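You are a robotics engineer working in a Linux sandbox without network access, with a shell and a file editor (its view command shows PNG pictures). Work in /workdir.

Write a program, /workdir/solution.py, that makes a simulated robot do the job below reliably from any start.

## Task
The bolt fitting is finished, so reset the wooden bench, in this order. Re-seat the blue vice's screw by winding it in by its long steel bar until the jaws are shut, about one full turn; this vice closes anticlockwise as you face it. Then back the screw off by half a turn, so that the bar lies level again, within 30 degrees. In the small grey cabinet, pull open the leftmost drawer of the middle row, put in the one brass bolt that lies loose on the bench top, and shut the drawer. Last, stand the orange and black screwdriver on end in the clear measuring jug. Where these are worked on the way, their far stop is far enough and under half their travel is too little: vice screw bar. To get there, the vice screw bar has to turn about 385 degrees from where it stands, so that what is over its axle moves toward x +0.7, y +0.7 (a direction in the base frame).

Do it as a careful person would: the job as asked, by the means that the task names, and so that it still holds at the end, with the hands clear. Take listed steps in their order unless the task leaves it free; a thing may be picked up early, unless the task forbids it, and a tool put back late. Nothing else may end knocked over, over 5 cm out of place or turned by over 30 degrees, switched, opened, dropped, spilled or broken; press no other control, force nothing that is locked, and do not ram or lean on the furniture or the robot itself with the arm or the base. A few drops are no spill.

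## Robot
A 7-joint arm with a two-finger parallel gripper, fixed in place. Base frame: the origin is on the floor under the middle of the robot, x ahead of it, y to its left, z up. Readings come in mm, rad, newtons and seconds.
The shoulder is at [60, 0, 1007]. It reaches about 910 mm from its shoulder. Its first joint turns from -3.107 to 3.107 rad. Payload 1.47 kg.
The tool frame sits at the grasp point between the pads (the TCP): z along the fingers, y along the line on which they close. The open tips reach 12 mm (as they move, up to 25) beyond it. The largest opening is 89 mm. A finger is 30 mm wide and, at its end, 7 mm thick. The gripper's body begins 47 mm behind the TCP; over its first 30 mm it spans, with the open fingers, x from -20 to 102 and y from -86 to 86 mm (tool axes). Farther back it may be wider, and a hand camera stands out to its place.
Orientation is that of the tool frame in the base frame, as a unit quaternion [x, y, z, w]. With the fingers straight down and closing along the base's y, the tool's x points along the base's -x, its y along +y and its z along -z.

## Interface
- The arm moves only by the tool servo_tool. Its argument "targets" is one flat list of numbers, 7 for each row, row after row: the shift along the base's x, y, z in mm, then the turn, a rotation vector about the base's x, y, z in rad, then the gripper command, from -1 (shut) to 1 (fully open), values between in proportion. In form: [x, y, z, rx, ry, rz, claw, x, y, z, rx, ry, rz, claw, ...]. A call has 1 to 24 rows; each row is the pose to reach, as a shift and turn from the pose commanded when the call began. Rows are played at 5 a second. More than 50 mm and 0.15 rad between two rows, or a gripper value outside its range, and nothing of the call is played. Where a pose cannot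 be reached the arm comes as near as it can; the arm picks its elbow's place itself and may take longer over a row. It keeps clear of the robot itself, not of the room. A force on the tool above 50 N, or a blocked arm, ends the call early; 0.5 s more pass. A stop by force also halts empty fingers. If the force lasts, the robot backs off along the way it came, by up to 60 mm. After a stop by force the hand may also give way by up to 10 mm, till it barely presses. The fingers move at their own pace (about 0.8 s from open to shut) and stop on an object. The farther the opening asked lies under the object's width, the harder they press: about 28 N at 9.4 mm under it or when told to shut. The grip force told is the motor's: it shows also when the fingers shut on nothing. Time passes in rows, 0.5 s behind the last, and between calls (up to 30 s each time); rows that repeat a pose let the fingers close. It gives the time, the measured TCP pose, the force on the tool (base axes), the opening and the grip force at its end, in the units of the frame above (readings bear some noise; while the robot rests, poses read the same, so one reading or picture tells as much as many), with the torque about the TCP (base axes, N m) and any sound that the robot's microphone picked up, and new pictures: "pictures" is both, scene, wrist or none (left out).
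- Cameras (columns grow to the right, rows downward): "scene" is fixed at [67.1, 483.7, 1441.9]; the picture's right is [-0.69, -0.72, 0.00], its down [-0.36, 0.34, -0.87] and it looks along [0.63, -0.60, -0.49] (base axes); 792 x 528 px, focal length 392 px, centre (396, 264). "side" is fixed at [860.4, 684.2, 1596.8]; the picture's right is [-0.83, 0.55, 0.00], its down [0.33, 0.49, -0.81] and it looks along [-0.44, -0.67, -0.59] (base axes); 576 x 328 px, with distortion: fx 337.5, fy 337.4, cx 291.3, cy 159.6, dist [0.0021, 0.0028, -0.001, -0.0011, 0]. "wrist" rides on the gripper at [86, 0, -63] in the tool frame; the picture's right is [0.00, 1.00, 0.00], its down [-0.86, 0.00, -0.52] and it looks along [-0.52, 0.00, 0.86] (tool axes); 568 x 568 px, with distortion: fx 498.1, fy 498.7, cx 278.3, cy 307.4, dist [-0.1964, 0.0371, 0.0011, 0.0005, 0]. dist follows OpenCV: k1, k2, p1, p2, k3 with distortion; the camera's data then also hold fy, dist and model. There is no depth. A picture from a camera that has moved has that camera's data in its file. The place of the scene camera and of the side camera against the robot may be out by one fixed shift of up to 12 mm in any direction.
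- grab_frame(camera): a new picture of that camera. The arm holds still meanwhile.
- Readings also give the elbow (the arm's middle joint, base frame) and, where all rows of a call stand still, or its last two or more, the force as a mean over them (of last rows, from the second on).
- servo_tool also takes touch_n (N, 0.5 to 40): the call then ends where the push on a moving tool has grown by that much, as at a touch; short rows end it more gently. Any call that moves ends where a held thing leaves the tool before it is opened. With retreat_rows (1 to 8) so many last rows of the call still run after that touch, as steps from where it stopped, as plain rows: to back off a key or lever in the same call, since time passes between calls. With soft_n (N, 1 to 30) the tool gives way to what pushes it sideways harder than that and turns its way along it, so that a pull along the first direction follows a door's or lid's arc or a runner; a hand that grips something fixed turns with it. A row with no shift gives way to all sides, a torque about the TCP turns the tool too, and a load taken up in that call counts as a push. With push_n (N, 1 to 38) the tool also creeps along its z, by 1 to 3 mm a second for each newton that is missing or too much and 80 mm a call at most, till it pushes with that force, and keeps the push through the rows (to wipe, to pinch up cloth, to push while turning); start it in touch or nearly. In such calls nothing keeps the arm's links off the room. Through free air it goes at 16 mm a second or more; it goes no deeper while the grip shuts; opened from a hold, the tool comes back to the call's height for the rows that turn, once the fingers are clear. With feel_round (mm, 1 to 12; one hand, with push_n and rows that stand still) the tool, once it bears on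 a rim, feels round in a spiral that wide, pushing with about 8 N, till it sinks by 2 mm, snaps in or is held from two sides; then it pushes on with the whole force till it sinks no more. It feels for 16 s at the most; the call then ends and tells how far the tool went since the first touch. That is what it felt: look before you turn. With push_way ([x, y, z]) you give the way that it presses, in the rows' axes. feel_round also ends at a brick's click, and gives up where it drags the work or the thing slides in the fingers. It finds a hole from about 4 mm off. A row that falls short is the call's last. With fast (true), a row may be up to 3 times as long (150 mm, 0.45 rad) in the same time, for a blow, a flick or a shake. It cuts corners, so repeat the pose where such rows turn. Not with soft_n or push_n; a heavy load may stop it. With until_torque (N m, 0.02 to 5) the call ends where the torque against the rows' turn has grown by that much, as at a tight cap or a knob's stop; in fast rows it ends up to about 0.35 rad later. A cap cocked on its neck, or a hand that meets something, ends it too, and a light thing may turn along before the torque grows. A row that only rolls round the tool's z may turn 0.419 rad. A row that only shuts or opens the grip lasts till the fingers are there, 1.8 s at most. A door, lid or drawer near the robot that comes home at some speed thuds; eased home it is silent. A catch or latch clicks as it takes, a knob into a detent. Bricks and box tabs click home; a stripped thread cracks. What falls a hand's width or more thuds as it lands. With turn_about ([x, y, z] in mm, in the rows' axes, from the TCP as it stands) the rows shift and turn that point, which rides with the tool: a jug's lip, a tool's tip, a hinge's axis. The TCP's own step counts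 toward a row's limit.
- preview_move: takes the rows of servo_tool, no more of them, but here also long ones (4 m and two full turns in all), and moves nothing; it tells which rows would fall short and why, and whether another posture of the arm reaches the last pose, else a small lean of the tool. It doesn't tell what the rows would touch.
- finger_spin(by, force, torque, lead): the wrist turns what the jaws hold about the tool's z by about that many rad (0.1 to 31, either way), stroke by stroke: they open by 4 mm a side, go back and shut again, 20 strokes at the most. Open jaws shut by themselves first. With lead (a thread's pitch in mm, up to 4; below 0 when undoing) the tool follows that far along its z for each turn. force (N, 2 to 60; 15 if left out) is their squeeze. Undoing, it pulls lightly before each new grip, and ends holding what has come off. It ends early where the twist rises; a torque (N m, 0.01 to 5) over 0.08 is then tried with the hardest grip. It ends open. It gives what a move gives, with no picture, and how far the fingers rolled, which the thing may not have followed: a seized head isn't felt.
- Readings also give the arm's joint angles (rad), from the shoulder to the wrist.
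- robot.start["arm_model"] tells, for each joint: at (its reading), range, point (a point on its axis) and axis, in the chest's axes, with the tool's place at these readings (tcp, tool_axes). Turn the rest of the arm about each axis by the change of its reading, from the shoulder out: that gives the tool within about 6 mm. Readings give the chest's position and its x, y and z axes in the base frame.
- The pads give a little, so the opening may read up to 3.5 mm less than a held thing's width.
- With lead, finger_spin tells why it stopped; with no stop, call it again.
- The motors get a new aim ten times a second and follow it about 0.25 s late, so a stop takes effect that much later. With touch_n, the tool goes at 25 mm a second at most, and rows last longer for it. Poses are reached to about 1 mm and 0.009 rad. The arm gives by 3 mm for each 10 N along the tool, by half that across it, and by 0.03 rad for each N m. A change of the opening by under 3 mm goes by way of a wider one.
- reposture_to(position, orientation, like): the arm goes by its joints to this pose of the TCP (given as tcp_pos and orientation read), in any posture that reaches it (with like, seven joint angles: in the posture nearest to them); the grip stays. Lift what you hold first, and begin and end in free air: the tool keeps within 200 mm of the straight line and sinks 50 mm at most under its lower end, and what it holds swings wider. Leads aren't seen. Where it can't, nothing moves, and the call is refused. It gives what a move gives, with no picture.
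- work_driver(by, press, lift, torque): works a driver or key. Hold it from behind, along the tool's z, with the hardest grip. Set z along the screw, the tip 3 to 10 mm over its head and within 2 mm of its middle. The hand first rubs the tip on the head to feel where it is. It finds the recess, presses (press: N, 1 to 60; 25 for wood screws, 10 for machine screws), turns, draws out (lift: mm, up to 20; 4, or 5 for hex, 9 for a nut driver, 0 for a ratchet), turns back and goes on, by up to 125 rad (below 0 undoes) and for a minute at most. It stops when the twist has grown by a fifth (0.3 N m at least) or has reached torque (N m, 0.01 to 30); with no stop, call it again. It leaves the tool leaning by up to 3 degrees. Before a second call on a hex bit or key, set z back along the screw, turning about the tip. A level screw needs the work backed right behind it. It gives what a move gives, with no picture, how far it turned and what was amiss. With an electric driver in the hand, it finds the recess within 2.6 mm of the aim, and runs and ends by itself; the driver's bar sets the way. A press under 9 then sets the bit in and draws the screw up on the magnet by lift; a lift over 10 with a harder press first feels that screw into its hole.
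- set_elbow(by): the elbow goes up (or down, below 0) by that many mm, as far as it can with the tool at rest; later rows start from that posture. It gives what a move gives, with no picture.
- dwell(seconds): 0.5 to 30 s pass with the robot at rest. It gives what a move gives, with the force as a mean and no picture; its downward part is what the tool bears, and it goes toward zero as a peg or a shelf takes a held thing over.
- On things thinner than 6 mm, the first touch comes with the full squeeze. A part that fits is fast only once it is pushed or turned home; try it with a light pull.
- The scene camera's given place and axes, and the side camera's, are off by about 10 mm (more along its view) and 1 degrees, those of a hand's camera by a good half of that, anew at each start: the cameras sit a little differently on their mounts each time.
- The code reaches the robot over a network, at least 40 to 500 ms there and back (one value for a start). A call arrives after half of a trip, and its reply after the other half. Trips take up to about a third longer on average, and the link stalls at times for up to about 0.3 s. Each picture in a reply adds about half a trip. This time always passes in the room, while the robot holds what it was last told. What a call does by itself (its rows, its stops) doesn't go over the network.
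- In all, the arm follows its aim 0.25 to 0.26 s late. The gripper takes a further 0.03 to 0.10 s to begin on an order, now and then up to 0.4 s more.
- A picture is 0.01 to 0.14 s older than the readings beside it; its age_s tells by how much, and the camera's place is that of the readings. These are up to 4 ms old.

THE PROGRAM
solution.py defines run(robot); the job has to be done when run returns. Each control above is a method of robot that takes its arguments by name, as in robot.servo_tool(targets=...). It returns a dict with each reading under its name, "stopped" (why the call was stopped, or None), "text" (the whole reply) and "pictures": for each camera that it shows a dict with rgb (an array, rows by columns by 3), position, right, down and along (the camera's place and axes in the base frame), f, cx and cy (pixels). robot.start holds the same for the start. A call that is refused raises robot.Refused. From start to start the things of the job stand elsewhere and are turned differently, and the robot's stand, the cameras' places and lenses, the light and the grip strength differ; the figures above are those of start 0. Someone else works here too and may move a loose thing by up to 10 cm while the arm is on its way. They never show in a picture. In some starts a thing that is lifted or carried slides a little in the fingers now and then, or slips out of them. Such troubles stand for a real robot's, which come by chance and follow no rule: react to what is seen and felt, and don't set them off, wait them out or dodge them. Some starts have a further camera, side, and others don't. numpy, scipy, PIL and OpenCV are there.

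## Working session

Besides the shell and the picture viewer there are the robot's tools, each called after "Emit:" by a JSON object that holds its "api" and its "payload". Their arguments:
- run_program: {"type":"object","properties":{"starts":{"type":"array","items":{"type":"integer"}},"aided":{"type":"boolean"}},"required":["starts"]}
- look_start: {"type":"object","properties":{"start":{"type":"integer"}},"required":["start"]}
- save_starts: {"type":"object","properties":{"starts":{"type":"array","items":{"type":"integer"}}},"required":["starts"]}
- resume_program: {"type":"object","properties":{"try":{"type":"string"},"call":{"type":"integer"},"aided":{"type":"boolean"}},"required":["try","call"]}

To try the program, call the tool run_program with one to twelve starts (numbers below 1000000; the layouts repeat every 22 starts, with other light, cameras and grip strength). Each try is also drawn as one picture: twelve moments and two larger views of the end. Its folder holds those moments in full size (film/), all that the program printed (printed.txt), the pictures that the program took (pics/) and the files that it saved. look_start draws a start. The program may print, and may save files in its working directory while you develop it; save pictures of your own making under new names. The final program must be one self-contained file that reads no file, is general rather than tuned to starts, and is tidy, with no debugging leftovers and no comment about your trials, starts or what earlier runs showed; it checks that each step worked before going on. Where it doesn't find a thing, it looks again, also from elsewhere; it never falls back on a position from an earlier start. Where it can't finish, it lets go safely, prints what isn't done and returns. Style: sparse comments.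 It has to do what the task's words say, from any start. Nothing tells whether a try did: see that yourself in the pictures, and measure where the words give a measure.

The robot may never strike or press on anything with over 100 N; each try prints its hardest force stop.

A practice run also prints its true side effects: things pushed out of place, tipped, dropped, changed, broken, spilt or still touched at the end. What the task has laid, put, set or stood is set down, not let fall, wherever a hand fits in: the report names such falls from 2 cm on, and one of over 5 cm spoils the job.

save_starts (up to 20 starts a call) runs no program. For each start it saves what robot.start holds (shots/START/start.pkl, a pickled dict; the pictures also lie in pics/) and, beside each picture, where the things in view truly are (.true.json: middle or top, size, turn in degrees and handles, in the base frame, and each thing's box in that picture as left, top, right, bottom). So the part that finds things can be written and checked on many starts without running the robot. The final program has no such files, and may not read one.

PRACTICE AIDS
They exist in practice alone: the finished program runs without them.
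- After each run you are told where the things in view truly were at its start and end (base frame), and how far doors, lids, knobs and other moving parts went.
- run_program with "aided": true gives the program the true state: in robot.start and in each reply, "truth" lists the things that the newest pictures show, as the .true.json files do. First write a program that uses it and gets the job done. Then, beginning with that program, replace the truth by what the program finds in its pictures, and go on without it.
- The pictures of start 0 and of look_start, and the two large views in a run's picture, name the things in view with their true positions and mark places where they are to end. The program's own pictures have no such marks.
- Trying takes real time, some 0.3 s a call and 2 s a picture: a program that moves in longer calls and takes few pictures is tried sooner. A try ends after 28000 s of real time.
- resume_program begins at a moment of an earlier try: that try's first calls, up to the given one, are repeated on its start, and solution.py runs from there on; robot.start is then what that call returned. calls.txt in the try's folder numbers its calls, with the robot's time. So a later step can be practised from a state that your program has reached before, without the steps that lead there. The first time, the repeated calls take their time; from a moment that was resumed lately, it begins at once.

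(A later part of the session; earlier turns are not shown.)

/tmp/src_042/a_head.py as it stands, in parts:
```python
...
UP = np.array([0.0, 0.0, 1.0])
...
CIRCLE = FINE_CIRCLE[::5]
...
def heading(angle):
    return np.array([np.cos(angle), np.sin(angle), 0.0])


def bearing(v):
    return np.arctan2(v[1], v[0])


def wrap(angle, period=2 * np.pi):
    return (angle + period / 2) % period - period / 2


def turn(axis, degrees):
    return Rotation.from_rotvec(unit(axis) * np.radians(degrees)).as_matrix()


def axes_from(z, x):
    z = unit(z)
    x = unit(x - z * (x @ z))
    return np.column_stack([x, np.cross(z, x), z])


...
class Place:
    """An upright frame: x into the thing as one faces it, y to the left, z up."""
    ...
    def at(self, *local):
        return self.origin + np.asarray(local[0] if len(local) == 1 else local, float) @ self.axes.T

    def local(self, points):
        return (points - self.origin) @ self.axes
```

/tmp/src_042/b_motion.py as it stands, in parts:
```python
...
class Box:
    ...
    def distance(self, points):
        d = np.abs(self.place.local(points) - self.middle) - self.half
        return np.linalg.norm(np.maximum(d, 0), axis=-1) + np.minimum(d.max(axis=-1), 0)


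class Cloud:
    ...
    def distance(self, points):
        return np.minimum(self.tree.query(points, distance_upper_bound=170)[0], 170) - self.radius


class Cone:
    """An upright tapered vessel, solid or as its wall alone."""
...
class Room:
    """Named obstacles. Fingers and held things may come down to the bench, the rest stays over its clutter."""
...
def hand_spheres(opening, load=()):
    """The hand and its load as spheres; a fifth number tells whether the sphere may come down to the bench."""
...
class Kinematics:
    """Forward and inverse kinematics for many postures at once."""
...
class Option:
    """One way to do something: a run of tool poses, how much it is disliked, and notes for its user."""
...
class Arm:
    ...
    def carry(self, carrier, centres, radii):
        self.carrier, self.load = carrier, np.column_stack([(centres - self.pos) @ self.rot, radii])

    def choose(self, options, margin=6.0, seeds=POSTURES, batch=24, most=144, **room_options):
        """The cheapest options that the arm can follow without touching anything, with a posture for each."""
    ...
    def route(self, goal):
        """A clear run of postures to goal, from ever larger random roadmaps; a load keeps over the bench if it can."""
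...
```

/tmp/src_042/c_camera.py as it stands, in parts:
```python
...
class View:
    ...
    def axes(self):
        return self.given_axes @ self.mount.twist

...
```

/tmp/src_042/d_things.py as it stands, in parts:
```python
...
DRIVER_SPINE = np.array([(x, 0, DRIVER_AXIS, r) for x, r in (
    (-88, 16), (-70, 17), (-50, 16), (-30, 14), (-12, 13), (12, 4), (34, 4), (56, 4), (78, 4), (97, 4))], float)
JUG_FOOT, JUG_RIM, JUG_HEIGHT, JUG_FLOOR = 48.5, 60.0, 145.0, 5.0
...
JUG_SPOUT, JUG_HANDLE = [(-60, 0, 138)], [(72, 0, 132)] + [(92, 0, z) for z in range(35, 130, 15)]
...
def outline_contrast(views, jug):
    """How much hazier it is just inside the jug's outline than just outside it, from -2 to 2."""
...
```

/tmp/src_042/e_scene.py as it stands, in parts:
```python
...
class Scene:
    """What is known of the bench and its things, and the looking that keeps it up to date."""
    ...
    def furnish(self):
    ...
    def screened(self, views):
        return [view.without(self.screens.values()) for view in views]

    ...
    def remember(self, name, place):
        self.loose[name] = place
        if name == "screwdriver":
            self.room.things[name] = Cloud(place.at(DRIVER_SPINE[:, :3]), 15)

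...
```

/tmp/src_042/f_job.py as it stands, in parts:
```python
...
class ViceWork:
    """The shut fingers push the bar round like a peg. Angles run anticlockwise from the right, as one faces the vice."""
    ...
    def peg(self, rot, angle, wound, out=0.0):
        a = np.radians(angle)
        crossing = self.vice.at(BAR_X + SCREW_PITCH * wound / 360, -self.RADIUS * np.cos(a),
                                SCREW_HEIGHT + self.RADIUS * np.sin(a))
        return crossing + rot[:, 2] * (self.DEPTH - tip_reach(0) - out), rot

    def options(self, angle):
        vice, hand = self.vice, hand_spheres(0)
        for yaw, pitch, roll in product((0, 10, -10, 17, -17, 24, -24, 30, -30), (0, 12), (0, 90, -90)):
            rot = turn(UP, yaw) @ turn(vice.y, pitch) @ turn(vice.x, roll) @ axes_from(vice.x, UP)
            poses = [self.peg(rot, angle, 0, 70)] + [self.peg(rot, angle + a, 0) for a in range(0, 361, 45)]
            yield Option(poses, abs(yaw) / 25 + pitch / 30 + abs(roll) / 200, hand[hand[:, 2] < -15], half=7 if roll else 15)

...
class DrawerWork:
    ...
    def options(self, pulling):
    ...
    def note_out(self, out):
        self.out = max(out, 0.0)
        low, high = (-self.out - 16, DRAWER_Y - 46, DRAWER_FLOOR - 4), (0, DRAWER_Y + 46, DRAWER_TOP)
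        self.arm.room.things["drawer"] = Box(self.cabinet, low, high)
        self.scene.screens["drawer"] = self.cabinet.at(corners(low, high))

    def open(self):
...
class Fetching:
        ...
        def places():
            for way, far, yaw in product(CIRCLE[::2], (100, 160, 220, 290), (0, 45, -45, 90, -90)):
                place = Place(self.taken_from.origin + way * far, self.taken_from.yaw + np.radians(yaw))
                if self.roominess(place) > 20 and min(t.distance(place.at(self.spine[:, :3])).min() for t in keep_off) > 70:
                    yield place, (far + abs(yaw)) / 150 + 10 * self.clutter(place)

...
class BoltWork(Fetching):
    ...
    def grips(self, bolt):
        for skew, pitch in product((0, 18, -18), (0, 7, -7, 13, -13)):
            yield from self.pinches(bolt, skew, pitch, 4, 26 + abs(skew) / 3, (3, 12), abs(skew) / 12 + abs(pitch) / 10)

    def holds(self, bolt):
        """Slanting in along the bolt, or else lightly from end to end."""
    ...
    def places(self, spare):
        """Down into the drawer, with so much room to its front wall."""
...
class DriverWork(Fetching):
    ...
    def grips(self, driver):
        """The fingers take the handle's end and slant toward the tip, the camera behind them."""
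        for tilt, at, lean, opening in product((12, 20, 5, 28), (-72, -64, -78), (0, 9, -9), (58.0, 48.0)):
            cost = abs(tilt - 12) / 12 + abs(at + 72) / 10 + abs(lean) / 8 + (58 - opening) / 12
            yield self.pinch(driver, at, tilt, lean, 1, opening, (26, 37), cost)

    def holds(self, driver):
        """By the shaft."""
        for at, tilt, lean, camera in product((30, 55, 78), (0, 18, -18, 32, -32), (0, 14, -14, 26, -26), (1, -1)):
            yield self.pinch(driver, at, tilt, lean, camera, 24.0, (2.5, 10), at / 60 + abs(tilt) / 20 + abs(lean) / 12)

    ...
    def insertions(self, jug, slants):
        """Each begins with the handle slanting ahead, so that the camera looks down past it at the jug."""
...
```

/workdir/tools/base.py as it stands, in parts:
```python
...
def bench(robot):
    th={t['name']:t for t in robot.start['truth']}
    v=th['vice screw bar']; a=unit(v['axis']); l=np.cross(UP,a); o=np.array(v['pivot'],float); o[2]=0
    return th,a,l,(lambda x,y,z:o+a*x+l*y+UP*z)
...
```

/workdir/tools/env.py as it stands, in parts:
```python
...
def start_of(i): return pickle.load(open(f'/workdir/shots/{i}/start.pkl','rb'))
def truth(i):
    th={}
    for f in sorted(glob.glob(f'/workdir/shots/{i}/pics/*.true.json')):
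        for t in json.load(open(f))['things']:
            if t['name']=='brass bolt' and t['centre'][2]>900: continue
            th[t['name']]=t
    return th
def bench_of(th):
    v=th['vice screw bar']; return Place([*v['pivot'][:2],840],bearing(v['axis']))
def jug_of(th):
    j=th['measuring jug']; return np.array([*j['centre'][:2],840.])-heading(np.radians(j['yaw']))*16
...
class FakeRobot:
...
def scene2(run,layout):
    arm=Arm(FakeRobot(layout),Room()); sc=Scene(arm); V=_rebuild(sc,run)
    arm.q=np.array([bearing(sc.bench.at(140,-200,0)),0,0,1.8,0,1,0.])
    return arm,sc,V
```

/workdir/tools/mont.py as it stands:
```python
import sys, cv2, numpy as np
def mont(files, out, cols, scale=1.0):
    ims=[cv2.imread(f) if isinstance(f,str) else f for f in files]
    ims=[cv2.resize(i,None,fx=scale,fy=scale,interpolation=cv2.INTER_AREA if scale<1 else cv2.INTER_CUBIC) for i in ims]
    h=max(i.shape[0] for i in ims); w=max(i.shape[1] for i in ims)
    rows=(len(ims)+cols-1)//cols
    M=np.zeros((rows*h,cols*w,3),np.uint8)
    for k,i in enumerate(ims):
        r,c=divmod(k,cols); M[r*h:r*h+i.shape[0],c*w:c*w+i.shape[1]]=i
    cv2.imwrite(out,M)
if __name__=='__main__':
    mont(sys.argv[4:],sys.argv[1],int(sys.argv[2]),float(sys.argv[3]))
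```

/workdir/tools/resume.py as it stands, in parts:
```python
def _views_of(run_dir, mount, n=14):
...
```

View /workdir/view/a.png

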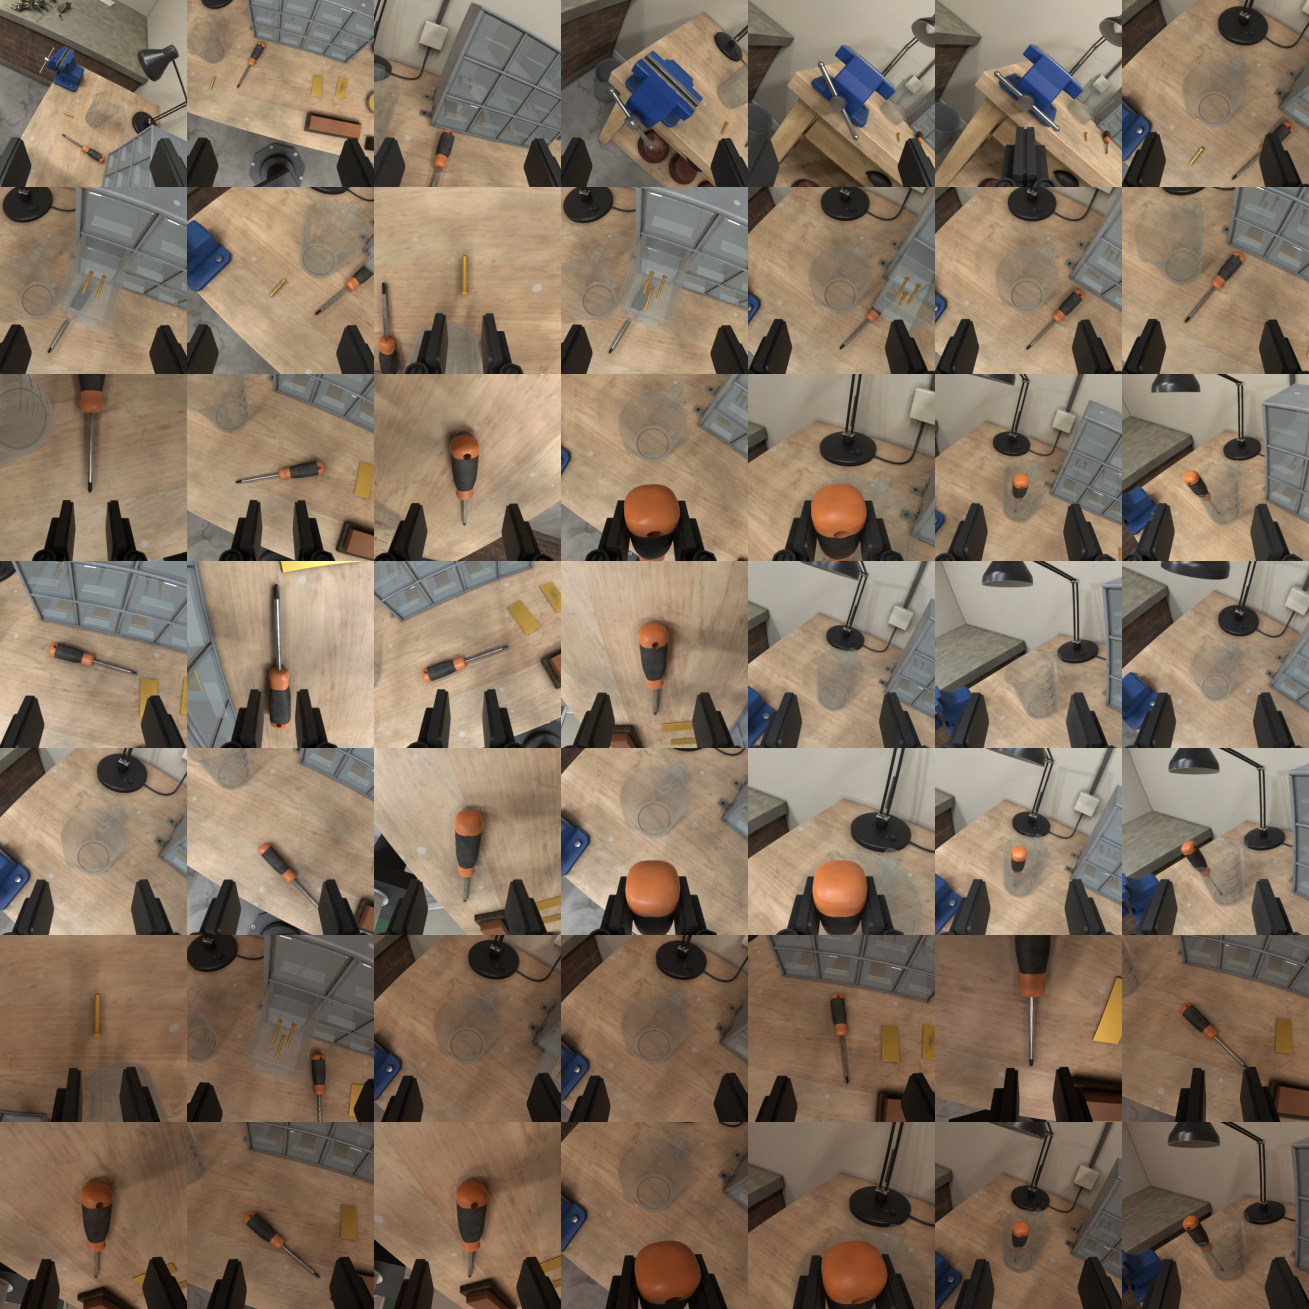

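```bash
cd /workdir && cat tools/resume.py | head -40; cat > /tmp/t40.py <<'EOF'
exec(open('/workdir/tools/env.py').read())
for i in range(22):
    th=truth(i); B=bench_of(th); s=start_of(i); sh=Kinematics(s).shoulder
    sd=th.get('cross screwdriver')
    print(i,'yaw %4.0f'%np.degrees(B.yaw),'shoulder',B.local(sh).round(),'jug',B.local(jug_of(th))[:2].round(),'%4.0f'%wrap(th['measuring jug']['yaw']-np.degrees(B.yaw),360),'sd',sd and B.local(np.array(sd['centre'],float))[:2].round())
EOF
python3 /tmp/t40.py
```

```text
def _views_of(run_dir, mount, n=14):
    import glob, json, os
    f = '/workdir/runs/%s/rec.pkl' % run_dir; V = []
    if os.path.exists(f):
        for p, pos, rot, parts in pickle.load(open(f, 'rb'))['log'][:n]:
            p['rgb'] = cv2.imdecode(p['rgb'], 1); V.append(View(p, mount, pos, rot, parts))
        return V
    for f in sorted(glob.glob('/workdir/runs/%s/pics/*_wrist.png' % run_dir))[1:n + 1]:
        p = json.load(open(f[:-3] + 'json')); p['rgb'] = cv2.imread(f)[..., ::-1]
        rot = np.column_stack([p[k] for k in ('right', 'down', 'along')]) @ CAMERA_AXES.T
        V.append(View(p, mount, p['position'] - rot @ CAMERA_AT, rot, fingers(88.5)))
    return V

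def _rebuild(sc, run_dir):
    import os
    V = _views_of(run_dir, sc.mount); f = '/workdir/view/scene_%s.pkl' % run_dir
    if os.path.exists(f):
        m, vice, cab, lamp, loose = pickle.load(open(f, 'rb')); sc.mount.__dict__.update(m)
        sc.vice, sc.cabinet = Place(*vice), Place(*cab); sc.furnish()
        if lamp is not None: sc.room.things['lamp'] = Cloud(lamp, 6)
        sc.overview = sc.screened(V)
        for k, v in loose.items():
            if k == 'jug': sc.remember_jug(Place(*v), sc.overview)
            else: sc.remember(k, Place(*v))
        return V
    sc.first_sight(V[:7]); sc.measure(V[:11]); sc.measure(V); sc.overview = sc.screened(V)
    for name in sc.FINDERS: sc.note(name, sc.overview, sc.low, sc.high)
    P = lambda p: (p.origin, p.yaw); lamp = sc.room.things.get('lamp')
    pickle.dump((sc.mount.__dict__, P(sc.vice), P(sc.cabinet), lamp and lamp.tree.data, {k: P(v) for k, v in sc.loose.items()}), open(f, 'wb'))
    return V

def _resumed(run_dir, layout, body):
    def _init2(self, robot):
        base = pickle.load(open('/workdir/shots/%d/start.pkl' % layout, 'rb'))
        for k in ('arm_model',):
            if k not in robot.start: robot.start[k] = base[k]
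        _i(self, robot)
    def work(self):
        arm, scene = self.arm, self.scene
0 yaw  -45 shoulder [-184. -597.  167.] jug [ 322. -180.]    0 sd [ 169. -477.]
1 yaw    0 shoulder [-268. -240.  167.] jug [ 485. -247.]  179 sd [ 113. -383.]
2 yaw  -45 shoulder [-185. -598.  167.] jug [ 322. -180.]    0 sd [ 276. -387.]
3 yaw  -45 shoulder [-235. -598.  167.] jug [ 321. -180.]    0 sd [ 216. -425.]
4 yaw  -45 shoulder [-235. -648.  167.] jug [ 321. -180.]    0 sd [ 295. -327.]
5 yaw  -45 shoulder [-184. -598.  167.] jug [ 322. -180.]    0 sd [ 143. -327.]
6 yaw  -45 shoulder [-235. -648.  167.] jug [ 206. -137.]   -1 sd [ 148. -410.]
7 yaw  -45 shoulder [-235. -547.  167.] jug [ 321. -179.]    0 sd [ 229. -354.]
8 yaw  -45 shoulder [-185. -547.  167.] jug [ 321. -180.]    0 sd [ 319. -421.]
9 yaw  -45 shoulder [-235. -598.  167.] jug [ 321. -180.]    0 sd [ 352. -482.]
10 yaw  -45 shoulder [-185. -598.  167.] jug [ 322. -180.]    0 sd [ 196. -506.]
11 yaw  -45 shoulder [-235. -648.  167.] jug [ 321. -180.]    0 sd [ 298. -396.]
12 yaw  -45 shoulder [-185. -598.  167.] jug [ 322. -180.]    0 sd [ 288. -407.]
13 yaw  -45 shoulder [-185. -597.  167.] jug [ 322. -180.]    0 sd [ 197. -427.]
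14 yaw  -45 shoulder [-135. -597.  167.] jug [ 321. -180.]    0 sd [ 335. -286.]
15 yaw  -45 shoulder [-235. -648.  167.] jug [ 321. -180.]    0 sd [ 223. -508.]
16 yaw  -45 shoulder [-135. -597.  167.] jug [ 321. -180.]    0 sd [ 199. -459.]
17 yaw  -90 shoulder [-178. -580.  167.] jug [ 321. -180.]    0 sd [ 145. -488.]
18 yaw  -45 shoulder [-235. -598.  167.] jug [ 321. -180.]    0 sd [ 305. -345.]
19 yaw  -45 shoulder [-135. -597.  167.] jug [ 321. -180.]    0 sd [ 305. -458.]
20 yaw    0 shoulder [-118. -690.  167.] jug [ 321. -180.]    0 sd [ 164. -361.]
21 yaw  -45 shoulder [-235. -598.  167.] jug [ 321. -180.]    0 sd [ 291. -511.]
```

```bash
cd /workdir && cat > /tmp/t41.py <<'EOF'
exec(open('/workdir/tools/env.py').read())
rng=np.random.default_rng(int(sys.argv[1]))
for n in range(int(sys.argv[2])):
    arm=Arm(FakeRobot(0),Room()); sc=Scene(arm)
    yaw=np.radians(rng.choice([0,-45,-90,45,0,-45])); sx,sy=rng.uniform(-290,-115),rng.uniform(-700,-200)
    B=Place([0,0,0],yaw); B=Place(np.r_[(arm.kin.shoulder-B.at(sx,sy,0))[:2],840],yaw)
    sc.vice=B; sc.cabinet=Place(B.at(432,-520,0),B.yaw); sc.furnish()
    ax=axes_from(UP+B.x*.37,B.x); sh=B.at(401,-81,369)+np.vstack([CIRCLE*np.interp(h,(-40,25,65),(67,33,27))+UP*h for h in np.linspace(-40,80,9)])@ax.T
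    arm.room.things['lamp']=Cloud(np.vstack([sh+B.x*d for d in range(0,300,15)]),6)
    jx,jy=(322,-180)+rng.uniform(-1,1,2)*rng.choice([0,70]); J=Place(B.at(jx,jy,0),yaw); sc.loose['jug']=J
    arm.room.things.update(jug=Cone(J.origin, JUG_FOOT + 1, JUG_RIM + 1, JUG_HEIGHT),spout=Cloud(J.at(JUG_SPOUT),13),handle=Cloud(J.at(JUG_HANDLE),13))
    while True:
        S=Place(B.at(rng.uniform(110,355),rng.uniform(-520,-285),0),rng.uniform(-3.14,3.14)); c=S.at(DRIVER_SPINE[:,:3])
        if min(t.distance(c).min() for t in arm.room.things.values())>18 and B.local(c)[:,0].min()>65: break
    sc.remember('screwdriver',S); P=Place(B.at(197,-219,0),B.yaw); sc.remember('bolt',P)
    arm.q=np.array([bearing(B.at(200,-200,0)),0,0,1.8,0,1,0.]); sc.overview=[]
    res=[]
    def ok(name,opts,margin,**k):
        f=arm.choose(list(opts),margin,**k)
        for o in f[:4]:
            if arm.route(o.q) is not None:
                arm.q=o.q; return o
        res.append(name)
    arm.width=0; V=ViceWork(arm,sc); ok('vice',V.options(140),2)
    arm.width=72; D=DrawerWork(arm,sc); ok('drawer',D.options(True),2,without=('drawer',)); D.note_out(121)
    arm.width=30; R=DriverWork(arm,sc); W=BoltWork(arm,sc,D,R)
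    o=ok('(bolt grip)',W.grips(P),7,without=('bolt',)) or ok('bolt hold',W.holds(P),3,without=('bolt',),clutter=12)
    if o:
        arm.pos,arm.rot=o.poses[1]; arm.width=6; arm.carry(W,P.at(W.spine[:,:3]),W.spine[:,3]); ok('lay',W.places(13),3,without=('drawer',)); arm.load=()
    arm.width=72; ok('shut',D.options(False),2,without=('drawer',)); D.note_out(0)
    arm.width=58; o=ok('(sd grip)',R.grips(S),7,without=('screwdriver',))
    if o:
        arm.pos,arm.rot=o.poses[1]; arm.width=31; R.grip=(S.local(arm.pos),S.axes.T@arm.rot); arm.room.things.pop('screwdriver'); arm.carry(R,S.at(R.spine[:,:3]),R.spine[:,3])
        room=dict(without=("jug","spout"),extra=[Cone(J.origin,JUG_FOOT,JUG_RIM,JUG_HEIGHT,hollow=True)])
        ok('(upright)',R.insertions(J,[(0,0,0),(0,15,-22),(180,12,20)]),4,**room) or ok('jug',R.insertions(J,list(product((180,135,-135,90,-90),(25,42),[25]))),4,**room)
    else: ok('sd hold',R.holds(S),3,without=('screwdriver',),clutter=12)
    print('yaw %3.0f sh %d %d jug %d %d'%(np.degrees(yaw),sx,sy,jx,jy),res,flush=True)
EOF
for k in 1 2 3; do (timeout 550 python3 /tmp/t41.py $k 25 > /tmp/t41_$k.txt 2>&1 &) ; done; sleep 240; cat /tmp/t41_*.txt | wc -l; cat /tmp/t41_*.txt | grep -v "\[\]" | grep -v "\['(sd grip)'\]" | grep -v "\['(bolt grip)'\]"
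```

```text
60
yaw  45 sh -285 -323 jug 327 -203 ['drawer', '(bolt grip)']
yaw  45 sh -170 -306 jug 278 -137 ['vice']
yaw  45 sh -214 -266 jug 340 -136 ['vice']
yaw   0 sh -247 -571 jug 262 -213 ['(bolt grip)', '(sd grip)']
yaw  45 sh -174 -418 jug 322 -180 ['vice']
yaw  45 sh -125 -324 jug 332 -163 ['vice', '(sd grip)']
yaw   0 sh -172 -597 jug 288 -184 ['(bolt grip)', '(sd grip)']
yaw -45 sh -135 -644 jug 279 -240 ['(bolt grip)', '(sd grip)']
yaw  45 sh -126 -596 jug 340 -208 ['vice', '(sd grip)']
yaw  45 sh -221 -460 jug 272 -152 ['vice', '(bolt grip)', '(sd grip)']
yaw  45 sh -220 -393 jug 279 -224 ['vice', '(bolt grip)']
yaw  45 sh -151 -672 jug 303 -238 ['vice']
```

```bash
cd /workdir && cat > /tmp/t42.py <<'EOF'
exec(open('/workdir/tools/env.py').read())
arm,sc,V=scene2('044_start458',18)
print('survey jug',sc.loose['jug'].origin.round())
fs=sorted(glob.glob('/workdir/runs/044_start458/pics/*_wrist.png'))[1:]
W=_views_of('044_start458',sc.mount,len(fs))
for k,v in enumerate(W):
    if k<10: continue
    a=outline_contrast(sc.screened([v]),Place([760-heading(-.785)[0]*14.5,-109-heading(-.785)[1]*14.5,sc.bench.origin[2]],0)); b=outline_contrast(sc.screened([v]),Place([712-heading(-.785)[0]*14.5,-157-heading(-.785)[1]*14.5,sc.bench.origin[2]],0))
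    print(k,fs[k][-13:-10],'old %.1f new %.1f'%(a,b),end=' | ')
EOF
python3 /tmp/t42.py
```

```text
survey jug [749. -98. 841.]
10 047 old 0.8 new 0.0 | 11 053 old 1.3 new 0.1 | 12 059 old 1.5 new 0.2 | 13 063 old 1.4 new -0.0 | 14 067 old 0.4 new -0.1 | 15 088 old 0.4 new -0.0 | 16 095 old 1.5 new -0.1 | 17 114 old 0.0 new 1.3 | 18 118 old 0.0 new 1.7 | 19 126 old -0.0 new 1.7 | 20 152 old 0.0 new 1.3 | 21 155 old -0.1 new 1.6 | 22 168 old -0.1 new 1.6 | 23 170 old -0.1 new 1.4 | 24 175 old -0.4 new 1.8 | 25 189 old -0.1 new 1.6 | 26 194 old 0.0 new 0.2 | 27 203 old -0.1 new 1.6 | 28 209 old -0.1 new 1.2 | 29 216 old 0.0 new 1.8 | 30 224 old 0.0 new 1.3 | 
```

```bash
cd /workdir && pkill -f t41.py; sed -e 's/rng.choice(\[0,-45,-90,45,0,-45\])/rng.choice([0,45])/' -e 's/rng.uniform(-290,-115),rng.uniform(-700,-200)/rng.uniform(-330,-200),rng.uniform(-260,60)/' /tmp/t41.py > /tmp/t43.py; for k in 1 2 3; do (timeout 280 python3 /tmp/t43.py $k 12 > /tmp/t43_$k.txt 2>&1 &) ; done; sleep 200; cat /tmp/t43_*.txt | sort -k2,2n -k5,5n
```

```text
yaw   0 sh -257 -246 jug 293 -120 []
yaw   0 sh -222 -224 jug 322 -180 []
yaw   0 sh -206 -213 jug 384 -206 []
yaw   0 sh -307 -202 jug 322 -180 []
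yaw   0 sh -239 -151 jug 322 -180 []
yaw   0 sh -253 -109 jug 360 -245 ['vice', '(sd grip)']
yaw   0 sh -291 -102 jug 322 -180 ['vice']
yaw   0 sh -262 -70 jug 322 -180 ['vice', '(sd grip)']
yaw   0 sh -244 -41 jug 366 -189 ['vice', '(sd grip)']
yaw   0 sh -319 13 jug 322 -180 ['vice', 'lay', '(sd grip)']
yaw  45 sh -227 -242 jug 303 -238 ['vice']
yaw  45 sh -275 -226 jug 322 -180 ['vice']
yaw  45 sh -316 -226 jug 280 -126 ['vice']
yaw  45 sh -277 -194 jug 322 -180 ['vice']
yaw  45 sh -208 -193 jug 340 -208 ['vice', '(sd grip)']
yaw  45 sh -308 -139 jug 296 -153 ['vice']
yaw  45 sh -241 -134 jug 278 -201 ['vice', '(bolt grip)']
yaw  45 sh -315 -134 jug 324 -189 ['vice', '(bolt grip)']
yaw  45 sh -278 -106 jug 272 -152 ['vice', '(bolt grip)', '(sd grip)']
yaw  45 sh -220 -96 jug 322 -180 ['vice']
yaw  45 sh -282 -92 jug 322 -180 ['vice']
yaw  45 sh -324 -90 jug 316 -241 ['vice', 'lay']
yaw  45 sh -235 -86 jug 290 -227 ['vice', '(bolt grip)']
yaw  45 sh -244 -80 jug 322 -180 ['vice']
yaw  45 sh -278 -63 jug 279 -224 ['vice', '(bolt grip)']
yaw  45 sh -214 -48 jug 286 -142 ['vice']
yaw  45 sh -323 -42 jug 303 -167 ['vice', 'lay']
yaw  45 sh -245 -37 jug 322 -180 ['vice', '(sd grip)']
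yaw  45 sh -208 -19 jug 332 -163 ['vice', '(sd grip)']
yaw  45 sh -326 -18 jug 327 -203 ['vice', 'lay']
yaw  45 sh -299 -3 jug 322 -180 ['vice', 'lay']
yaw  45 sh -291 0 jug 322 -180 ['vice', 'lay', '(sd grip)']
yaw  45 sh -213 7 jug 322 -180 ['vice']
yaw  45 sh -236 7 jug 291 -219 ['vice', '(bolt grip)']
yaw  45 sh -303 12 jug 275 -114 ['vice', 'lay', '(sd grip)']
yaw  45 sh -267 26 jug 322 -180 ['vice', 'lay']
```

```bash
cd /workdir && pkill -f t43.py; cat > /tmp/t44.py <<'EOF'
exec(open('/workdir/tools/env.py').read())
def opts(self,angle,yaws,pitches,rolls):
    vice, hand = self.vice, hand_spheres(0)
    for yaw, pitch, roll in product(yaws,pitches,rolls):
        rot = turn(UP, yaw) @ turn(vice.y, pitch) @ turn(vice.x, roll) @ axes_from(vice.x, UP)
        poses = [self.peg(rot, angle, 0, 70)] + [self.peg(rot, angle + a, 0) for a in range(0, 361, 45)]
        yield Option(poses, abs(yaw) / 25 + pitch / 30 + abs(roll) / 200, hand[hand[:, 2] < -15], half=7 if roll else 15,k=(yaw,pitch,roll))
def make(yaw,sx,sy):
    arm=Arm(FakeRobot(0),Room()); sc=Scene(arm); yaw=np.radians(yaw)
    B=Place([0,0,0],yaw); B=Place(np.r_[(arm.kin.shoulder-B.at(sx,sy,0))[:2],840],yaw)
    sc.vice=B; sc.cabinet=Place(B.at(432,-520,0),B.yaw); sc.furnish(); arm.width=0
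    arm.q=np.array([bearing(B.at(200,-200,0)),0,0,1.8,0,1,0.]); return arm,sc,ViceWork(arm,sc)
arm,sc,V=make(0,-268,-240)
O=list(opts(V,140,(0,17,30,38,45,55),(0,12,25,35,45),(0,90,-90))); arm.choose(O,2,most=0)
print([o.k for o in O if o.gap>=2 and (o.k[0]>30 or o.k[1]>12)])
for yaw in (0,45,-45):
  for sy in (-500,-400,-300,-240,-170,-100,0):
    out=[]
    for sx in (-130,-200,-270,-340):
        arm,sc,V=make(yaw,sx,sy)
        f=arm.choose(list(V.options(140)),2)
        g=f or arm.choose(list(opts(V,140,(0,17,-17,30,-30,38,-38,45,-45,55,-55),(0,12,25,35,45),(0,90,-90))),2)
        out.append('ok' if f else g[0].k if g else '--')
    print(yaw,sy,out,flush=True)
EOF
timeout 570 python3 /tmp/t44.py
```

```text
[(0, 25, 0), (0, 25, 90), (0, 25, -90), (17, 25, 0), (38, 0, -90), (38, 12, -90), (45, 0, -90)]
0 -500 ['ok', 'ok', 'ok', 'ok']
0 -400 ['ok', 'ok', 'ok', 'ok']
0 -300 ['ok', 'ok', 'ok', 'ok']
0 -240 ['ok', 'ok', 'ok', 'ok']
0 -170 ['--', (-38, 0, 90), 'ok', 'ok']
0 -100 ['--', '--', (-38, 0, 90), (-38, 0, 90)]
0 0 ['--', '--', '--', (45, 0, -90)]
45 -500 ['ok', 'ok', 'ok', 'ok']
45 -400 ['ok', 'ok', 'ok', 'ok']
45 -300 ['--', '--', 'ok', 'ok']
45 -240 ['--', '--', '--', 'ok']
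45 -170 ['--', '--', '--', '--']
45 -100 ['--', '--', '--', '--']
45 0 ['--', '--', '--', (45, 0, -90)]
-45 -500 ['ok', 'ok', 'ok', 'ok']
-45 -400 ['ok', 'ok', 'ok', 'ok']
-45 -300 ['ok', 'ok', 'ok', 'ok']
-45 -240 ['ok', 'ok', 'ok', 'ok']
-45 -170 ['ok', 'ok', 'ok', 'ok']
-45 -100 ['--', '--', (-38, 0, 90), 'ok']
-45 0 ['--', '--', '--', (45, 0, -90)]
```

Emit:
{"api": "run_program", "payload": {"starts": [70401,81317,123457,250003,377771,500009]}}

```text
start 70401: the program ran to its end; ended at 416 s after 225 calls; force stops 0; side effects: none; picture: runs/045_start70401/film.png
truly, at the start (base frame, mm): vice screw bar middle [311.0, 240.0, 886.0], turned to 385.0 degrees (shut 0.0, open 200.0); middle left small parts cabinet drawer middle [833.0, -135.0, 977.0], slid to 0.0 (shut 0.0, open 125.0); brass bolt middle [524.0, 20.0, 844.0], turned 0.0 degrees; middle left small parts cabinet drawer inside top [834.0, -135.0, 949.0], turned -90.0 degrees; cross screwdriver middle [441.0, -143.0, 855.0], turned -70.0 degrees; measuring jug middle [797.0, -7.0, 914.0], turned 179.0 degrees; top left small parts cabinet drawer middle [833.0, -135.0, 1074.0], slid to 0.0 (shut 0.0, open 125.0); top second small parts cabinet drawer middle [833.0, -232.0, 1074.0], slid to 0.0 (shut 0.0, open 125.0)
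truly, at the end (base frame, mm): vice screw bar middle [315.0, 240.0, 886.0], turned to 171.6 degrees (shut 0.0, open 200.0); middle left small parts cabinet drawer middle [833.0, -135.0, 977.0], slid to -0.0 (shut 0.0, open 125.0); brass bolt middle [798.0, -134.0, 953.0], turned -178.0 degrees; cross screwdriver middle [856.0, -6.0, 947.0], turned 178.0 degrees; measuring jug middle [798.0, -7.0, 914.0], turned 179.0 degrees; top left small parts cabinet drawer middle [833.0, -135.0, 1074.0], slid to 0.0 (shut 0.0, open 125.0); top second small parts cabinet drawer middle [833.0, -232.0, 1074.0], slid to 0.0 (shut 0.0, open 125.0); brass bolt middle [829.0, -123.0, 953.0], turned -2.0 degrees; brass bolt middle [829.0, -151.0, 953.0], turned -2.0 degrees; middle second small parts cabinet drawer middle [833.0, -232.0, 977.0], slid to 0.0 (shut 0.0, open 125.0); brass bolt middle [829.0, -220.0, 953.0], turned -2.0 degrees; top third small parts cabinet drawer middle [833.0, -329.0, 1074.0], slid to 0.0 (shut 0.0, open 125.0); bottom left small parts cabinet drawer middle [833.0, -135.0, 880.0], slid to 0.0 (shut 0.0, open 125.0); middle third small parts cabinet drawer middle [833.0, -329.0, 977.0], slid to 0.0 (shut 0.0, open 125.0); blank brass plaque middle [834.0, -135.0, 853.0], turned 0.0 degrees; bottom second small parts cabinet drawer middle [833.0, -232.0, 880.0], slid to 0.0 (shut 0.0, open 125.0)
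truly, parts that move: vice screw bar turns from 0 (shut) to 200 (open) degrees: 385 at the start, -0 to 385 on the way, 171.6 at the end; middle left small parts cabinet drawer slides from 0 (shut) to 125 (open) mm: 0 at the start, 0 to 119 on the way, -0 at the end; top left small parts cabinet drawer slides from 0 (shut) to 125 (open) mm: 0 at the start, 0 to 0 on the way, 0 at the end; top second small parts cabinet drawer slides from 0 (shut) to 125 (open) mm: 0 at the start, 0 to 0 on the way, 0 at the end; top third small parts cabinet drawer slides from 0 (shut) to 125 (open) mm: 0 at the start, 0 to 0 on the way, 0 at the end; middle second small parts cabinet drawer slides from 0 (shut) to 125 (open) mm: 0 at the start, 0 to 0 on the way, 0 at the end; middle third small parts cabinet drawer slides from 0 (shut) to 125 (open) mm: 0 at the start, 0 to 0 on the way, 0 at the end; top right small parts cabinet drawer slides from 0 (shut) to 125 (open) mm: 0 at the start, 0 to 0 on the way, 0 at the end
Done: the bench is reset.

start 81317: the program ran to its end; ended at 328 s after 177 calls; force stops 0; side effects: none; picture: runs/045_start81317/film.png
truly, at the start (base frame, mm): vice screw bar middle [602.0, 303.0, 886.0], turned to 385.0 degrees (shut 0.0, open 200.0); middle left small parts cabinet drawer middle [706.0, -330.0, 977.0], slid to 0.0 (shut 0.0, open 125.0); brass bolt middle [597.0, -3.0, 844.0], turned -45.0 degrees; cross screwdriver middle [483.0, -40.0, 855.0], turned 96.0 degrees; measuring jug middle [725.0, -74.0, 912.0], turned -45.0 degrees; top left small parts cabinet drawer middle [706.0, -330.0, 1074.0], slid to 0.0 (shut 0.0, open 125.0); top second small parts cabinet drawer middle [638.0, -399.0, 1074.0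], slid to 0.0 (shut 0.0, open 125.0)
truly, at the end (base frame, mm): vice screw bar middle [604.0, 301.0, 886.0], turned to 182.2 degrees (shut 0.0, open 200.0); middle left small parts cabinet drawer middle [706.0, -330.0, 977.0], slid to -0.0 (shut 0.0, open 125.0); brass bolt middle [679.0, -305.0, 953.0], turned -42.0 degrees; cross screwdriver middle [681.0, -34.0, 944.0], turned -45.0 degrees; measuring jug middle [725.0, -74.0, 912.0], turned -45.0 degrees; top second small parts cabinet drawer middle [638.0, -399.0, 1074.0], slid to 0.0 (shut 0.0, open 125.0); top left small parts cabinet drawer middle [706.0, -330.0, 1074.0], slid to 0.0 (shut 0.0, open 125.0); top third small parts cabinet drawer middle [569.0, -468.0, 1074.0], slid to 0.0 (shut 0.0, open 125.0); middle second small parts cabinet drawer middle [638.0, -399.0, 977.0], slid to 0.0 (shut 0.0, open 125.0); middle third small parts cabinet drawer middle [569.0, -468.0, 977.0], slid to 0.0 (shut 0.0, open 125.0); top right small parts cabinet drawer middle [501.0, -536.0, 1074.0], slid to 0.0 (shut 0.0, open 125.0); blank brass plaque middle [388.0, -359.0, 841.0], turned -37.0 degrees; bottom second small parts cabinet drawer middle [638.0, -399.0, 880.0], slid to 0.0 (shut 0.0, open 125.0); bottom left small parts cabinet drawer middle [706.0, -330.0, 880.0], slid to 0.0 (shut 0.0, open 125.0); middle right small parts cabinet drawer middle [501.0, -536.0, 977.0], slid to 0.0 (shut 0.0, open 125.0); bottom third small parts cabinet drawer middle [569.0, -468.0, 880.0], slid to 0.0 (shut 0.0, open 125.0)
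truly, parts that move: vice screw bar turns from 0 (shut) to 200 (open) degrees: 385 at the start, -0 to 385 on the way, 182.2 at the end; middle left small parts cabinet drawer slides from 0 (shut) to 125 (open) mm: 0 at the start, 0 to 120.2 on the way, -0 at the end; top left small parts cabinet drawer slides from 0 (shut) to 125 (open) mm: 0 at the start, 0 to 0 on the way, 0 at the end; top second small parts cabinet drawer slides from 0 (shut) to 125 (open) mm: 0 at the start, 0 to 0 on the way, 0 at the end; top third small parts cabinet drawer slides from 0 (shut) to 125 (open) mm: 0 at the start, 0 to 0 on the way, 0 at the end; top right small parts cabinet drawer slides from 0 (shut) to 125 (open) mm: 0 at the start, 0 to 0 on the way, 0 at the end; middle third small parts cabinet drawer slides from 0 (shut) to 125 (open) mm: 0 at the start, 0 to 0 on the way, 0 at the end; middle second small parts cabinet drawer slides from 0 (shut) to 125 (open) mm: 0 at the start, 0 to 0 on the way, 0 at the end
Done: the bench is reset.

start 123457: the program ran to its end; ended at 412 s after 201 calls; force stops 0; side effects: none; picture: runs/045_start123457/film.png
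truly, at the start (base frame, mm): vice screw bar middle [673.0, 303.0, 886.0], turned to 385.0 degrees (shut 0.0, open 200.0); middle left small parts cabinet drawer middle [777.0, -330.0, 977.0], slid to 0.0 (shut 0.0, open 125.0); brass bolt middle [668.0, -3.0, 844.0], turned -45.0 degrees; middle left small parts cabinet drawer inside top [778.0, -331.0, 949.0], turned -135.0 degrees; cross screwdriver middle [483.0, -225.0, 855.0], turned -73.0 degrees; measuring jug middle [795.0, -74.0, 912.0], turned -45.0 degrees; orange oilstone middle [289.0, -331.0, 859.0], turned -41.0 degrees; top right small parts cabinet drawer middle [571.0, -536.0, 1074.0], slid to 0.0 (shut 0.0, open 125.0); top third small parts cabinet drawer middle [640.0, -468.0, 1074.0], slid to 0.0 (shut 0.0, open 125.0); blank brass plaque middle [458.0, -359.0, 841.0], turned -37.0 degrees; tarnished brass plaque middle [403.0, -445.0, 841.0], turned -45.0 degrees
truly, at the end (base frame, mm): vice screw bar middle [675.0, 301.0, 886.0], turned to 181.7 degrees (shut 0.0, open 200.0); middle left small parts cabinet drawer middle [777.0, -330.0, 977.0], slid to -0.0 (shut 0.0, open 125.0); brass bolt middle [751.0, -304.0, 953.0], turned -45.0 degrees; middle left small parts cabinet drawer inside top [778.0, -331.0, 949.0], turned -135.0 degrees; cross screwdriver middle [752.0, -34.0, 944.0], turned -40.0 degrees; measuring jug middle [795.0, -74.0, 912.0], turned -45.0 degrees; top second small parts cabinet drawer middle [708.0, -399.0, 1074.0], slid to 0.0 (shut 0.0, open 125.0); top left small parts cabinet drawer middle [777.0, -330.0, 1074.0], slid to 0.0 (shut 0.0, open 125.0); middle second small parts cabinet drawer middle [708.0, -399.0, 977.0], slid to 0.0 (shut 0.0, open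 125.0); top third small parts cabinet drawer middle [640.0, -468.0, 1074.0], slid to 0.0 (shut 0.0, open 125.0); blank brass plaque middle [458.0, -359.0, 841.0], turned -37.0 degrees; brass bolt middle [782.0, -319.0, 953.0], turned -47.0 degrees; middle third small parts cabinet drawer middle [640.0, -468.0, 977.0], slid to 0.0 (shut 0.0, open 125.0); orange oilstone middle [289.0, -331.0, 859.0], turned -41.0 degrees; bottom second small parts cabinet drawer middle [708.0, -399.0, 880.0], slid to 0.0 (shut 0.0, open 125.0); bottom left small parts cabinet drawer middle [777.0, -330.0, 880.0], slid to 0.0 (shut 0.0, open 125.0)
truly, parts that move: vice screw bar turns from 0 (shut) to 200 (open) degrees: 385 at the start, -0 to 385 on the way, 181.7 at the end; middle left small parts cabinet drawer slides from 0 (shut) to 125 (open) mm: 0 at the start, 0 to 120.5 on the way, -0 at the end; top right small parts cabinet drawer slides from 0 (shut) to 125 (open) mm: 0 at the start, 0 to 0 on the way, 0 at the end; top third small parts cabinet drawer slides from 0 (shut) to 125 (open) mm: 0 at the start, 0 to 0 on the way, 0 at the end; calico polishing mop turns from 0 (shut) to 360 (open) degrees: 0 at the start, 0 to 0 on the way, 0 at the end; top second small parts cabinet drawer slides from 0 (shut) to 125 (open) mm: 0 at the start, 0 to 0 on the way, 0 at the end; top left small parts cabinet drawer slides from 0 (shut) to 125 (open) mm: 0 at the start, 0 to 0 on the way, 0 at the end; middle second small parts cabinet drawer slides from 0 (shut) to 125 (open) mm: 0 at the start, 0 to 0 on the way, 0 at the end
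Done: the bench is reset.

start 250003: the program ran to its end; ended at 390 s after 195 calls; force stops 0; side effects: none; picture: runs/045_start250003/film.png
truly, at the start (base frame, mm): vice screw bar middle [640.0, -162.0, 886.0], turned to 385.0 degrees (shut 0.0, open 200.0); middle left small parts cabinet drawer middle [265.0, -683.0, 977.0], slid to 0.0 (shut 0.0, open 125.0); brass bolt middle [420.0, -374.0, 844.0], turned -90.0 degrees; middle left small parts cabinet drawer inside top [265.0, -685.0, 949.0], turned 180.0 degrees; cross screwdriver middle [152.0, -323.0, 855.0], turned -136.0 degrees; measuring jug middle [460.0, -515.0, 912.0], turned -90.0 degrees
truly, at the end (base frame, mm): vice screw bar middle [640.0, -165.0, 886.0], turned to 182.0 degrees (shut 0.0, open 200.0); middle left small parts cabinet drawer middle [265.0, -683.0, 977.0], slid to -0.0 (shut 0.0, open 125.0); brass bolt middle [267.0, -646.0, 953.0], turned -90.0 degrees; middle left small parts cabinet drawer inside top [265.0, -685.0, 949.0], turned 180.0 degrees; cross screwdriver middle [458.0, -457.0, 943.0], turned -81.0 degrees; measuring jug middle [460.0, -515.0, 912.0], turned -90.0 degrees; top second small parts cabinet drawer middle [168.0, -683.0, 1074.0], slid to 0.0 (shut 0.0, open 125.0); top left small parts cabinet drawer middle [265.0, -683.0, 1074.0], slid to 0.0 (shut 0.0, open 125.0); top third small parts cabinet drawer middle [71.0, -683.0, 1074.0], slid to 0.0 (shut 0.0, open 125.0); middle second small parts cabinet drawer middle [168.0, -683.0, 977.0], slid to 0.0 (shut 0.0, open 125.0); middle third small parts cabinet drawer middle [71.0, -683.0, 977.0], slid to 0.0 (shut 0.0, open 125.0); blank brass plaque middle [20.0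, -478.0, 841.0], turned -82.0 degrees; top right small parts cabinet drawer middle [-26.0, -683.0, 1074.0], slid to 0.0 (shut 0.0, open 125.0); bottom second small parts cabinet drawer middle [168.0, -683.0, 880.0], slid to 0.0 (shut 0.0, open 125.0); bottom left small parts cabinet drawer middle [265.0, -683.0, 880.0], slid to 0.0 (shut 0.0, open 125.0); middle right small parts cabinet drawer middle [-26.0, -683.0, 977.0], slid to 0.0 (shut 0.0, open 125.0)
truly, parts that move: vice screw bar turns from 0 (shut) to 200 (open) degrees: 385 at the start, -0 to 385 on the way, 182 at the end; middle left small parts cabinet drawer slides from 0 (shut) to 125 (open) mm: 0 at the start, 0 to 122.5 on the way, -0 at the end; top second small parts cabinet drawer slides from 0 (shut) to 125 (open) mm: 0 at the start, 0 to 0 on the way, 0 at the end; top third small parts cabinet drawer slides from 0 (shut) to 125 (open) mm: 0 at the start, 0 to 0 on the way, 0 at the end; top left small parts cabinet drawer slides from 0 (shut) to 125 (open) mm: 0 at the start, 0 to 0 on the way, 0 at the end; top right small parts cabinet drawer slides from 0 (shut) to 125 (open) mm: 0 at the start, 0 to 0 on the way, 0 at the end; middle second small parts cabinet drawer slides from 0 (shut) to 125 (open) mm: 0 at the start, 0 to 0 on the way, 0 at the end; middle third small parts cabinet drawer slides from 0 (shut) to 125 (open) mm: 0 at the start, 0 to 0 on the way, 0 at the end
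Done: the bench is reset.

start 377771: the program ran to its end; ended at 381 s after 196 calls; force stops 0; side effects: none; picture: runs/045_start377771/film.png
truly, at the start (base frame, mm): vice screw bar middle [637.0, 268.0, 886.0], turned to 385.0 degrees (shut 0.0, open 200.0); middle left small parts cabinet drawer middle [742.0, -366.0, 977.0], slid to 0.0 (shut 0.0, open 125.0); brass bolt middle [632.0, -38.0, 844.0], turned -45.0 degrees; cross screwdriver middle [557.0, -333.0, 855.0], turned -137.0 degrees; measuring jug middle [760.0, -109.0, 912.0], turned -45.0 degrees; orange oilstone middle [253.0, -366.0, 859.0], turned -41.0 degrees; top right small parts cabinet drawer middle [536.0, -572.0, 1074.0], slid to 0.0 (shut 0.0, open 125.0); blank brass plaque middle [423.0, -394.0, 841.0], turned -37.0 degrees; tarnished brass plaque middle [368.0, -481.0, 841.0], turned -45.0 degrees; top third small parts cabinet drawer middle [605.0, -503.0, 1074.0], slid to 0.0 (shut 0.0, open 125.0)
truly, at the end (base frame, mm): vice screw bar middle [640.0, 266.0, 886.0], turned to 183.9 degrees (shut 0.0, open 200.0); middle left small parts cabinet drawer middle [742.0, -366.0, 977.0], slid to -0.0 (shut 0.0, open 125.0); brass bolt middle [719.0, -337.0, 953.0], turned -44.0 degrees; cross screwdriver middle [717.0, -69.0, 943.0], turned -36.0 degrees; measuring jug middle [760.0, -109.0, 912.0], turned -45.0 degrees; top left small parts cabinet drawer middle [742.0, -366.0, 1074.0], slid to 0.0 (shut 0.0, open 125.0); top second small parts cabinet drawer middle [673.0, -434.0, 1074.0], slid to 0.0 (shut 0.0, open 125.0); blank brass plaque middle [423.0, -394.0, 841.0], turned -37.0 degrees; middle second small parts cabinet drawer middle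 [673.0, -434.0, 977.0], slid to 0.0 (shut 0.0, open 125.0); top third small parts cabinet drawer middle [605.0, -503.0, 1074.0], slid to 0.0 (shut 0.0, open 125.0); brass bolt middle [747.0, -354.0, 953.0], turned -47.0 degrees; middle third small parts cabinet drawer middle [605.0, -503.0, 977.0], slid to 0.0 (shut 0.0, open 125.0); orange oilstone middle [253.0, -366.0, 859.0], turned -41.0 degrees; bottom left small parts cabinet drawer middle [742.0, -366.0, 880.0], slid to 0.0 (shut 0.0, open 125.0); bottom second small parts cabinet drawer middle [673.0, -434.0, 880.0], slid to 0.0 (shut 0.0, open 125.0); top right small parts cabinet drawer middle [536.0, -572.0, 1074.0], slid to 0.0 (shut 0.0, open 125.0)
truly, parts that move: vice screw bar turns from 0 (shut) to 200 (open) degrees: 385 at the start, -0 to 385 on the way, 183.9 at the end; middle left small parts cabinet drawer slides from 0 (shut) to 125 (open) mm: 0 at the start, 0 to 120.2 on the way, -0 at the end; top right small parts cabinet drawer slides from 0 (shut) to 125 (open) mm: 0 at the start, 0 to 0 on the way, 0 at the end; top third small parts cabinet drawer slides from 0 (shut) to 125 (open) mm: 0 at the start, 0 to 0 on the way, 0 at the end; calico polishing mop turns from 0 (shut) to 360 (open) degrees: 0 at the start, 0 to 0 on the way, 0 at the end; top second small parts cabinet drawer slides from 0 (shut) to 125 (open) mm: 0 at the start, 0 to 0 on the way, 0 at the end; top left small parts cabinet drawer slides from 0 (shut) to 125 (open) mm: 0 at the start, 0 to 0 on the way, 0 at the end; middle second small parts cabinet drawer slides from 0 (shut) to 125 (open) mm: 0 at the start, 0 to 0 on the way, 0 at the end
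Done: the bench is reset.

start 500009: the program ran to its end; ended at 357 s after 201 calls; force stops 0; side effects: none; picture: runs/045_start500009/film.png
truly, at the start (base frame, mm): vice screw bar middle [673.0, 303.0, 886.0], turned to 385.0 degrees (shut 0.0, open 200.0); middle left small parts cabinet drawer middle [777.0, -330.0, 977.0], slid to 0.0 (shut 0.0, open 125.0); brass bolt middle [668.0, -3.0, 844.0], turned -45.0 degrees; middle left small parts cabinet drawer inside top [778.0, -331.0, 949.0], turned -135.0 degrees; cross screwdriver middle [483.0, -225.0, 855.0], turned -73.0 degrees; measuring jug middle [795.0, -74.0, 912.0], turned -45.0 degrees
truly, at the end (base frame, mm): vice screw bar middle [675.0, 301.0, 886.0], turned to 184.0 degrees (shut 0.0, open 200.0); middle left small parts cabinet drawer middle [777.0, -330.0, 977.0], slid to -0.0 (shut 0.0, open 125.0); brass bolt middle [757.0, -307.0, 953.0], turned -42.0 degrees; cross screwdriver middle [752.0, -34.0, 944.0], turned -41.0 degrees; measuring jug middle [795.0, -74.0, 912.0], turned -45.0 degrees; top second small parts cabinet drawer middle [708.0, -399.0, 1074.0], slid to 0.0 (shut 0.0, open 125.0); top left small parts cabinet drawer middle [777.0, -330.0, 1074.0], slid to 0.0 (shut 0.0, open 125.0); middle second small parts cabinet drawer middle [708.0, -399.0, 977.0], slid to 0.0 (shut 0.0, open 125.0); blank brass plaque middle [458.0, -359.0, 841.0], turned -37.0 degrees; top third small parts cabinet drawer middle [640.0, -468.0, 1074.0], slid to 0.0 (shut 0.0, open 125.0); brass bolt middle [782.0, -319.0, 953.0], turned -47.0 degrees; middle third small parts cabinet drawer middle [640.0, -468.0, 977.0], slid to 0.0 (shut 0.0, open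 125.0); orange oilstone middle [289.0, -331.0, 859.0], turned -41.0 degrees; bottom second small parts cabinet drawer middle [708.0, -399.0, 880.0], slid to 0.0 (shut 0.0, open 125.0); bottom left small parts cabinet drawer middle [777.0, -330.0, 880.0], slid to 0.0 (shut 0.0, open 125.0); top right small parts cabinet drawer middle [571.0, -536.0, 1074.0], slid to 0.0 (shut 0.0, open 125.0)
truly, parts that move: vice screw bar turns from 0 (shut) to 200 (open) degrees: 385 at the start, -0 to 385 on the way, 184 at the end; middle left small parts cabinet drawer slides from 0 (shut) to 125 (open) mm: 0 at the start, 0 to 120.8 on the way, -0 at the end; top right small parts cabinet drawer slides from 0 (shut) to 125 (open) mm: 0 at the start, 0 to 0 on the way, 0 at the end; calico polishing mop turns from 0 (shut) to 360 (open) degrees: 0 at the start, 0 to 0 on the way, 0 at the end; polisher switch turns from 0 (shut) to 90 (open) degrees: 0 at the start, 0 to 0 on the way, 0 at the end; top third small parts cabinet drawer slides from 0 (shut) to 125 (open) mm: 0 at the start, 0 to 0 on the way, 0 at the end; top second small parts cabinet drawer slides from 0 (shut) to 125 (open) mm: 0 at the start, 0 to 0 on the way, 0 at the end; top left small parts cabinet drawer slides from 0 (shut) to 125 (open) mm: 0 at the start, 0 to 0 on the way, 0 at the end
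Done: the bench is reset.
```

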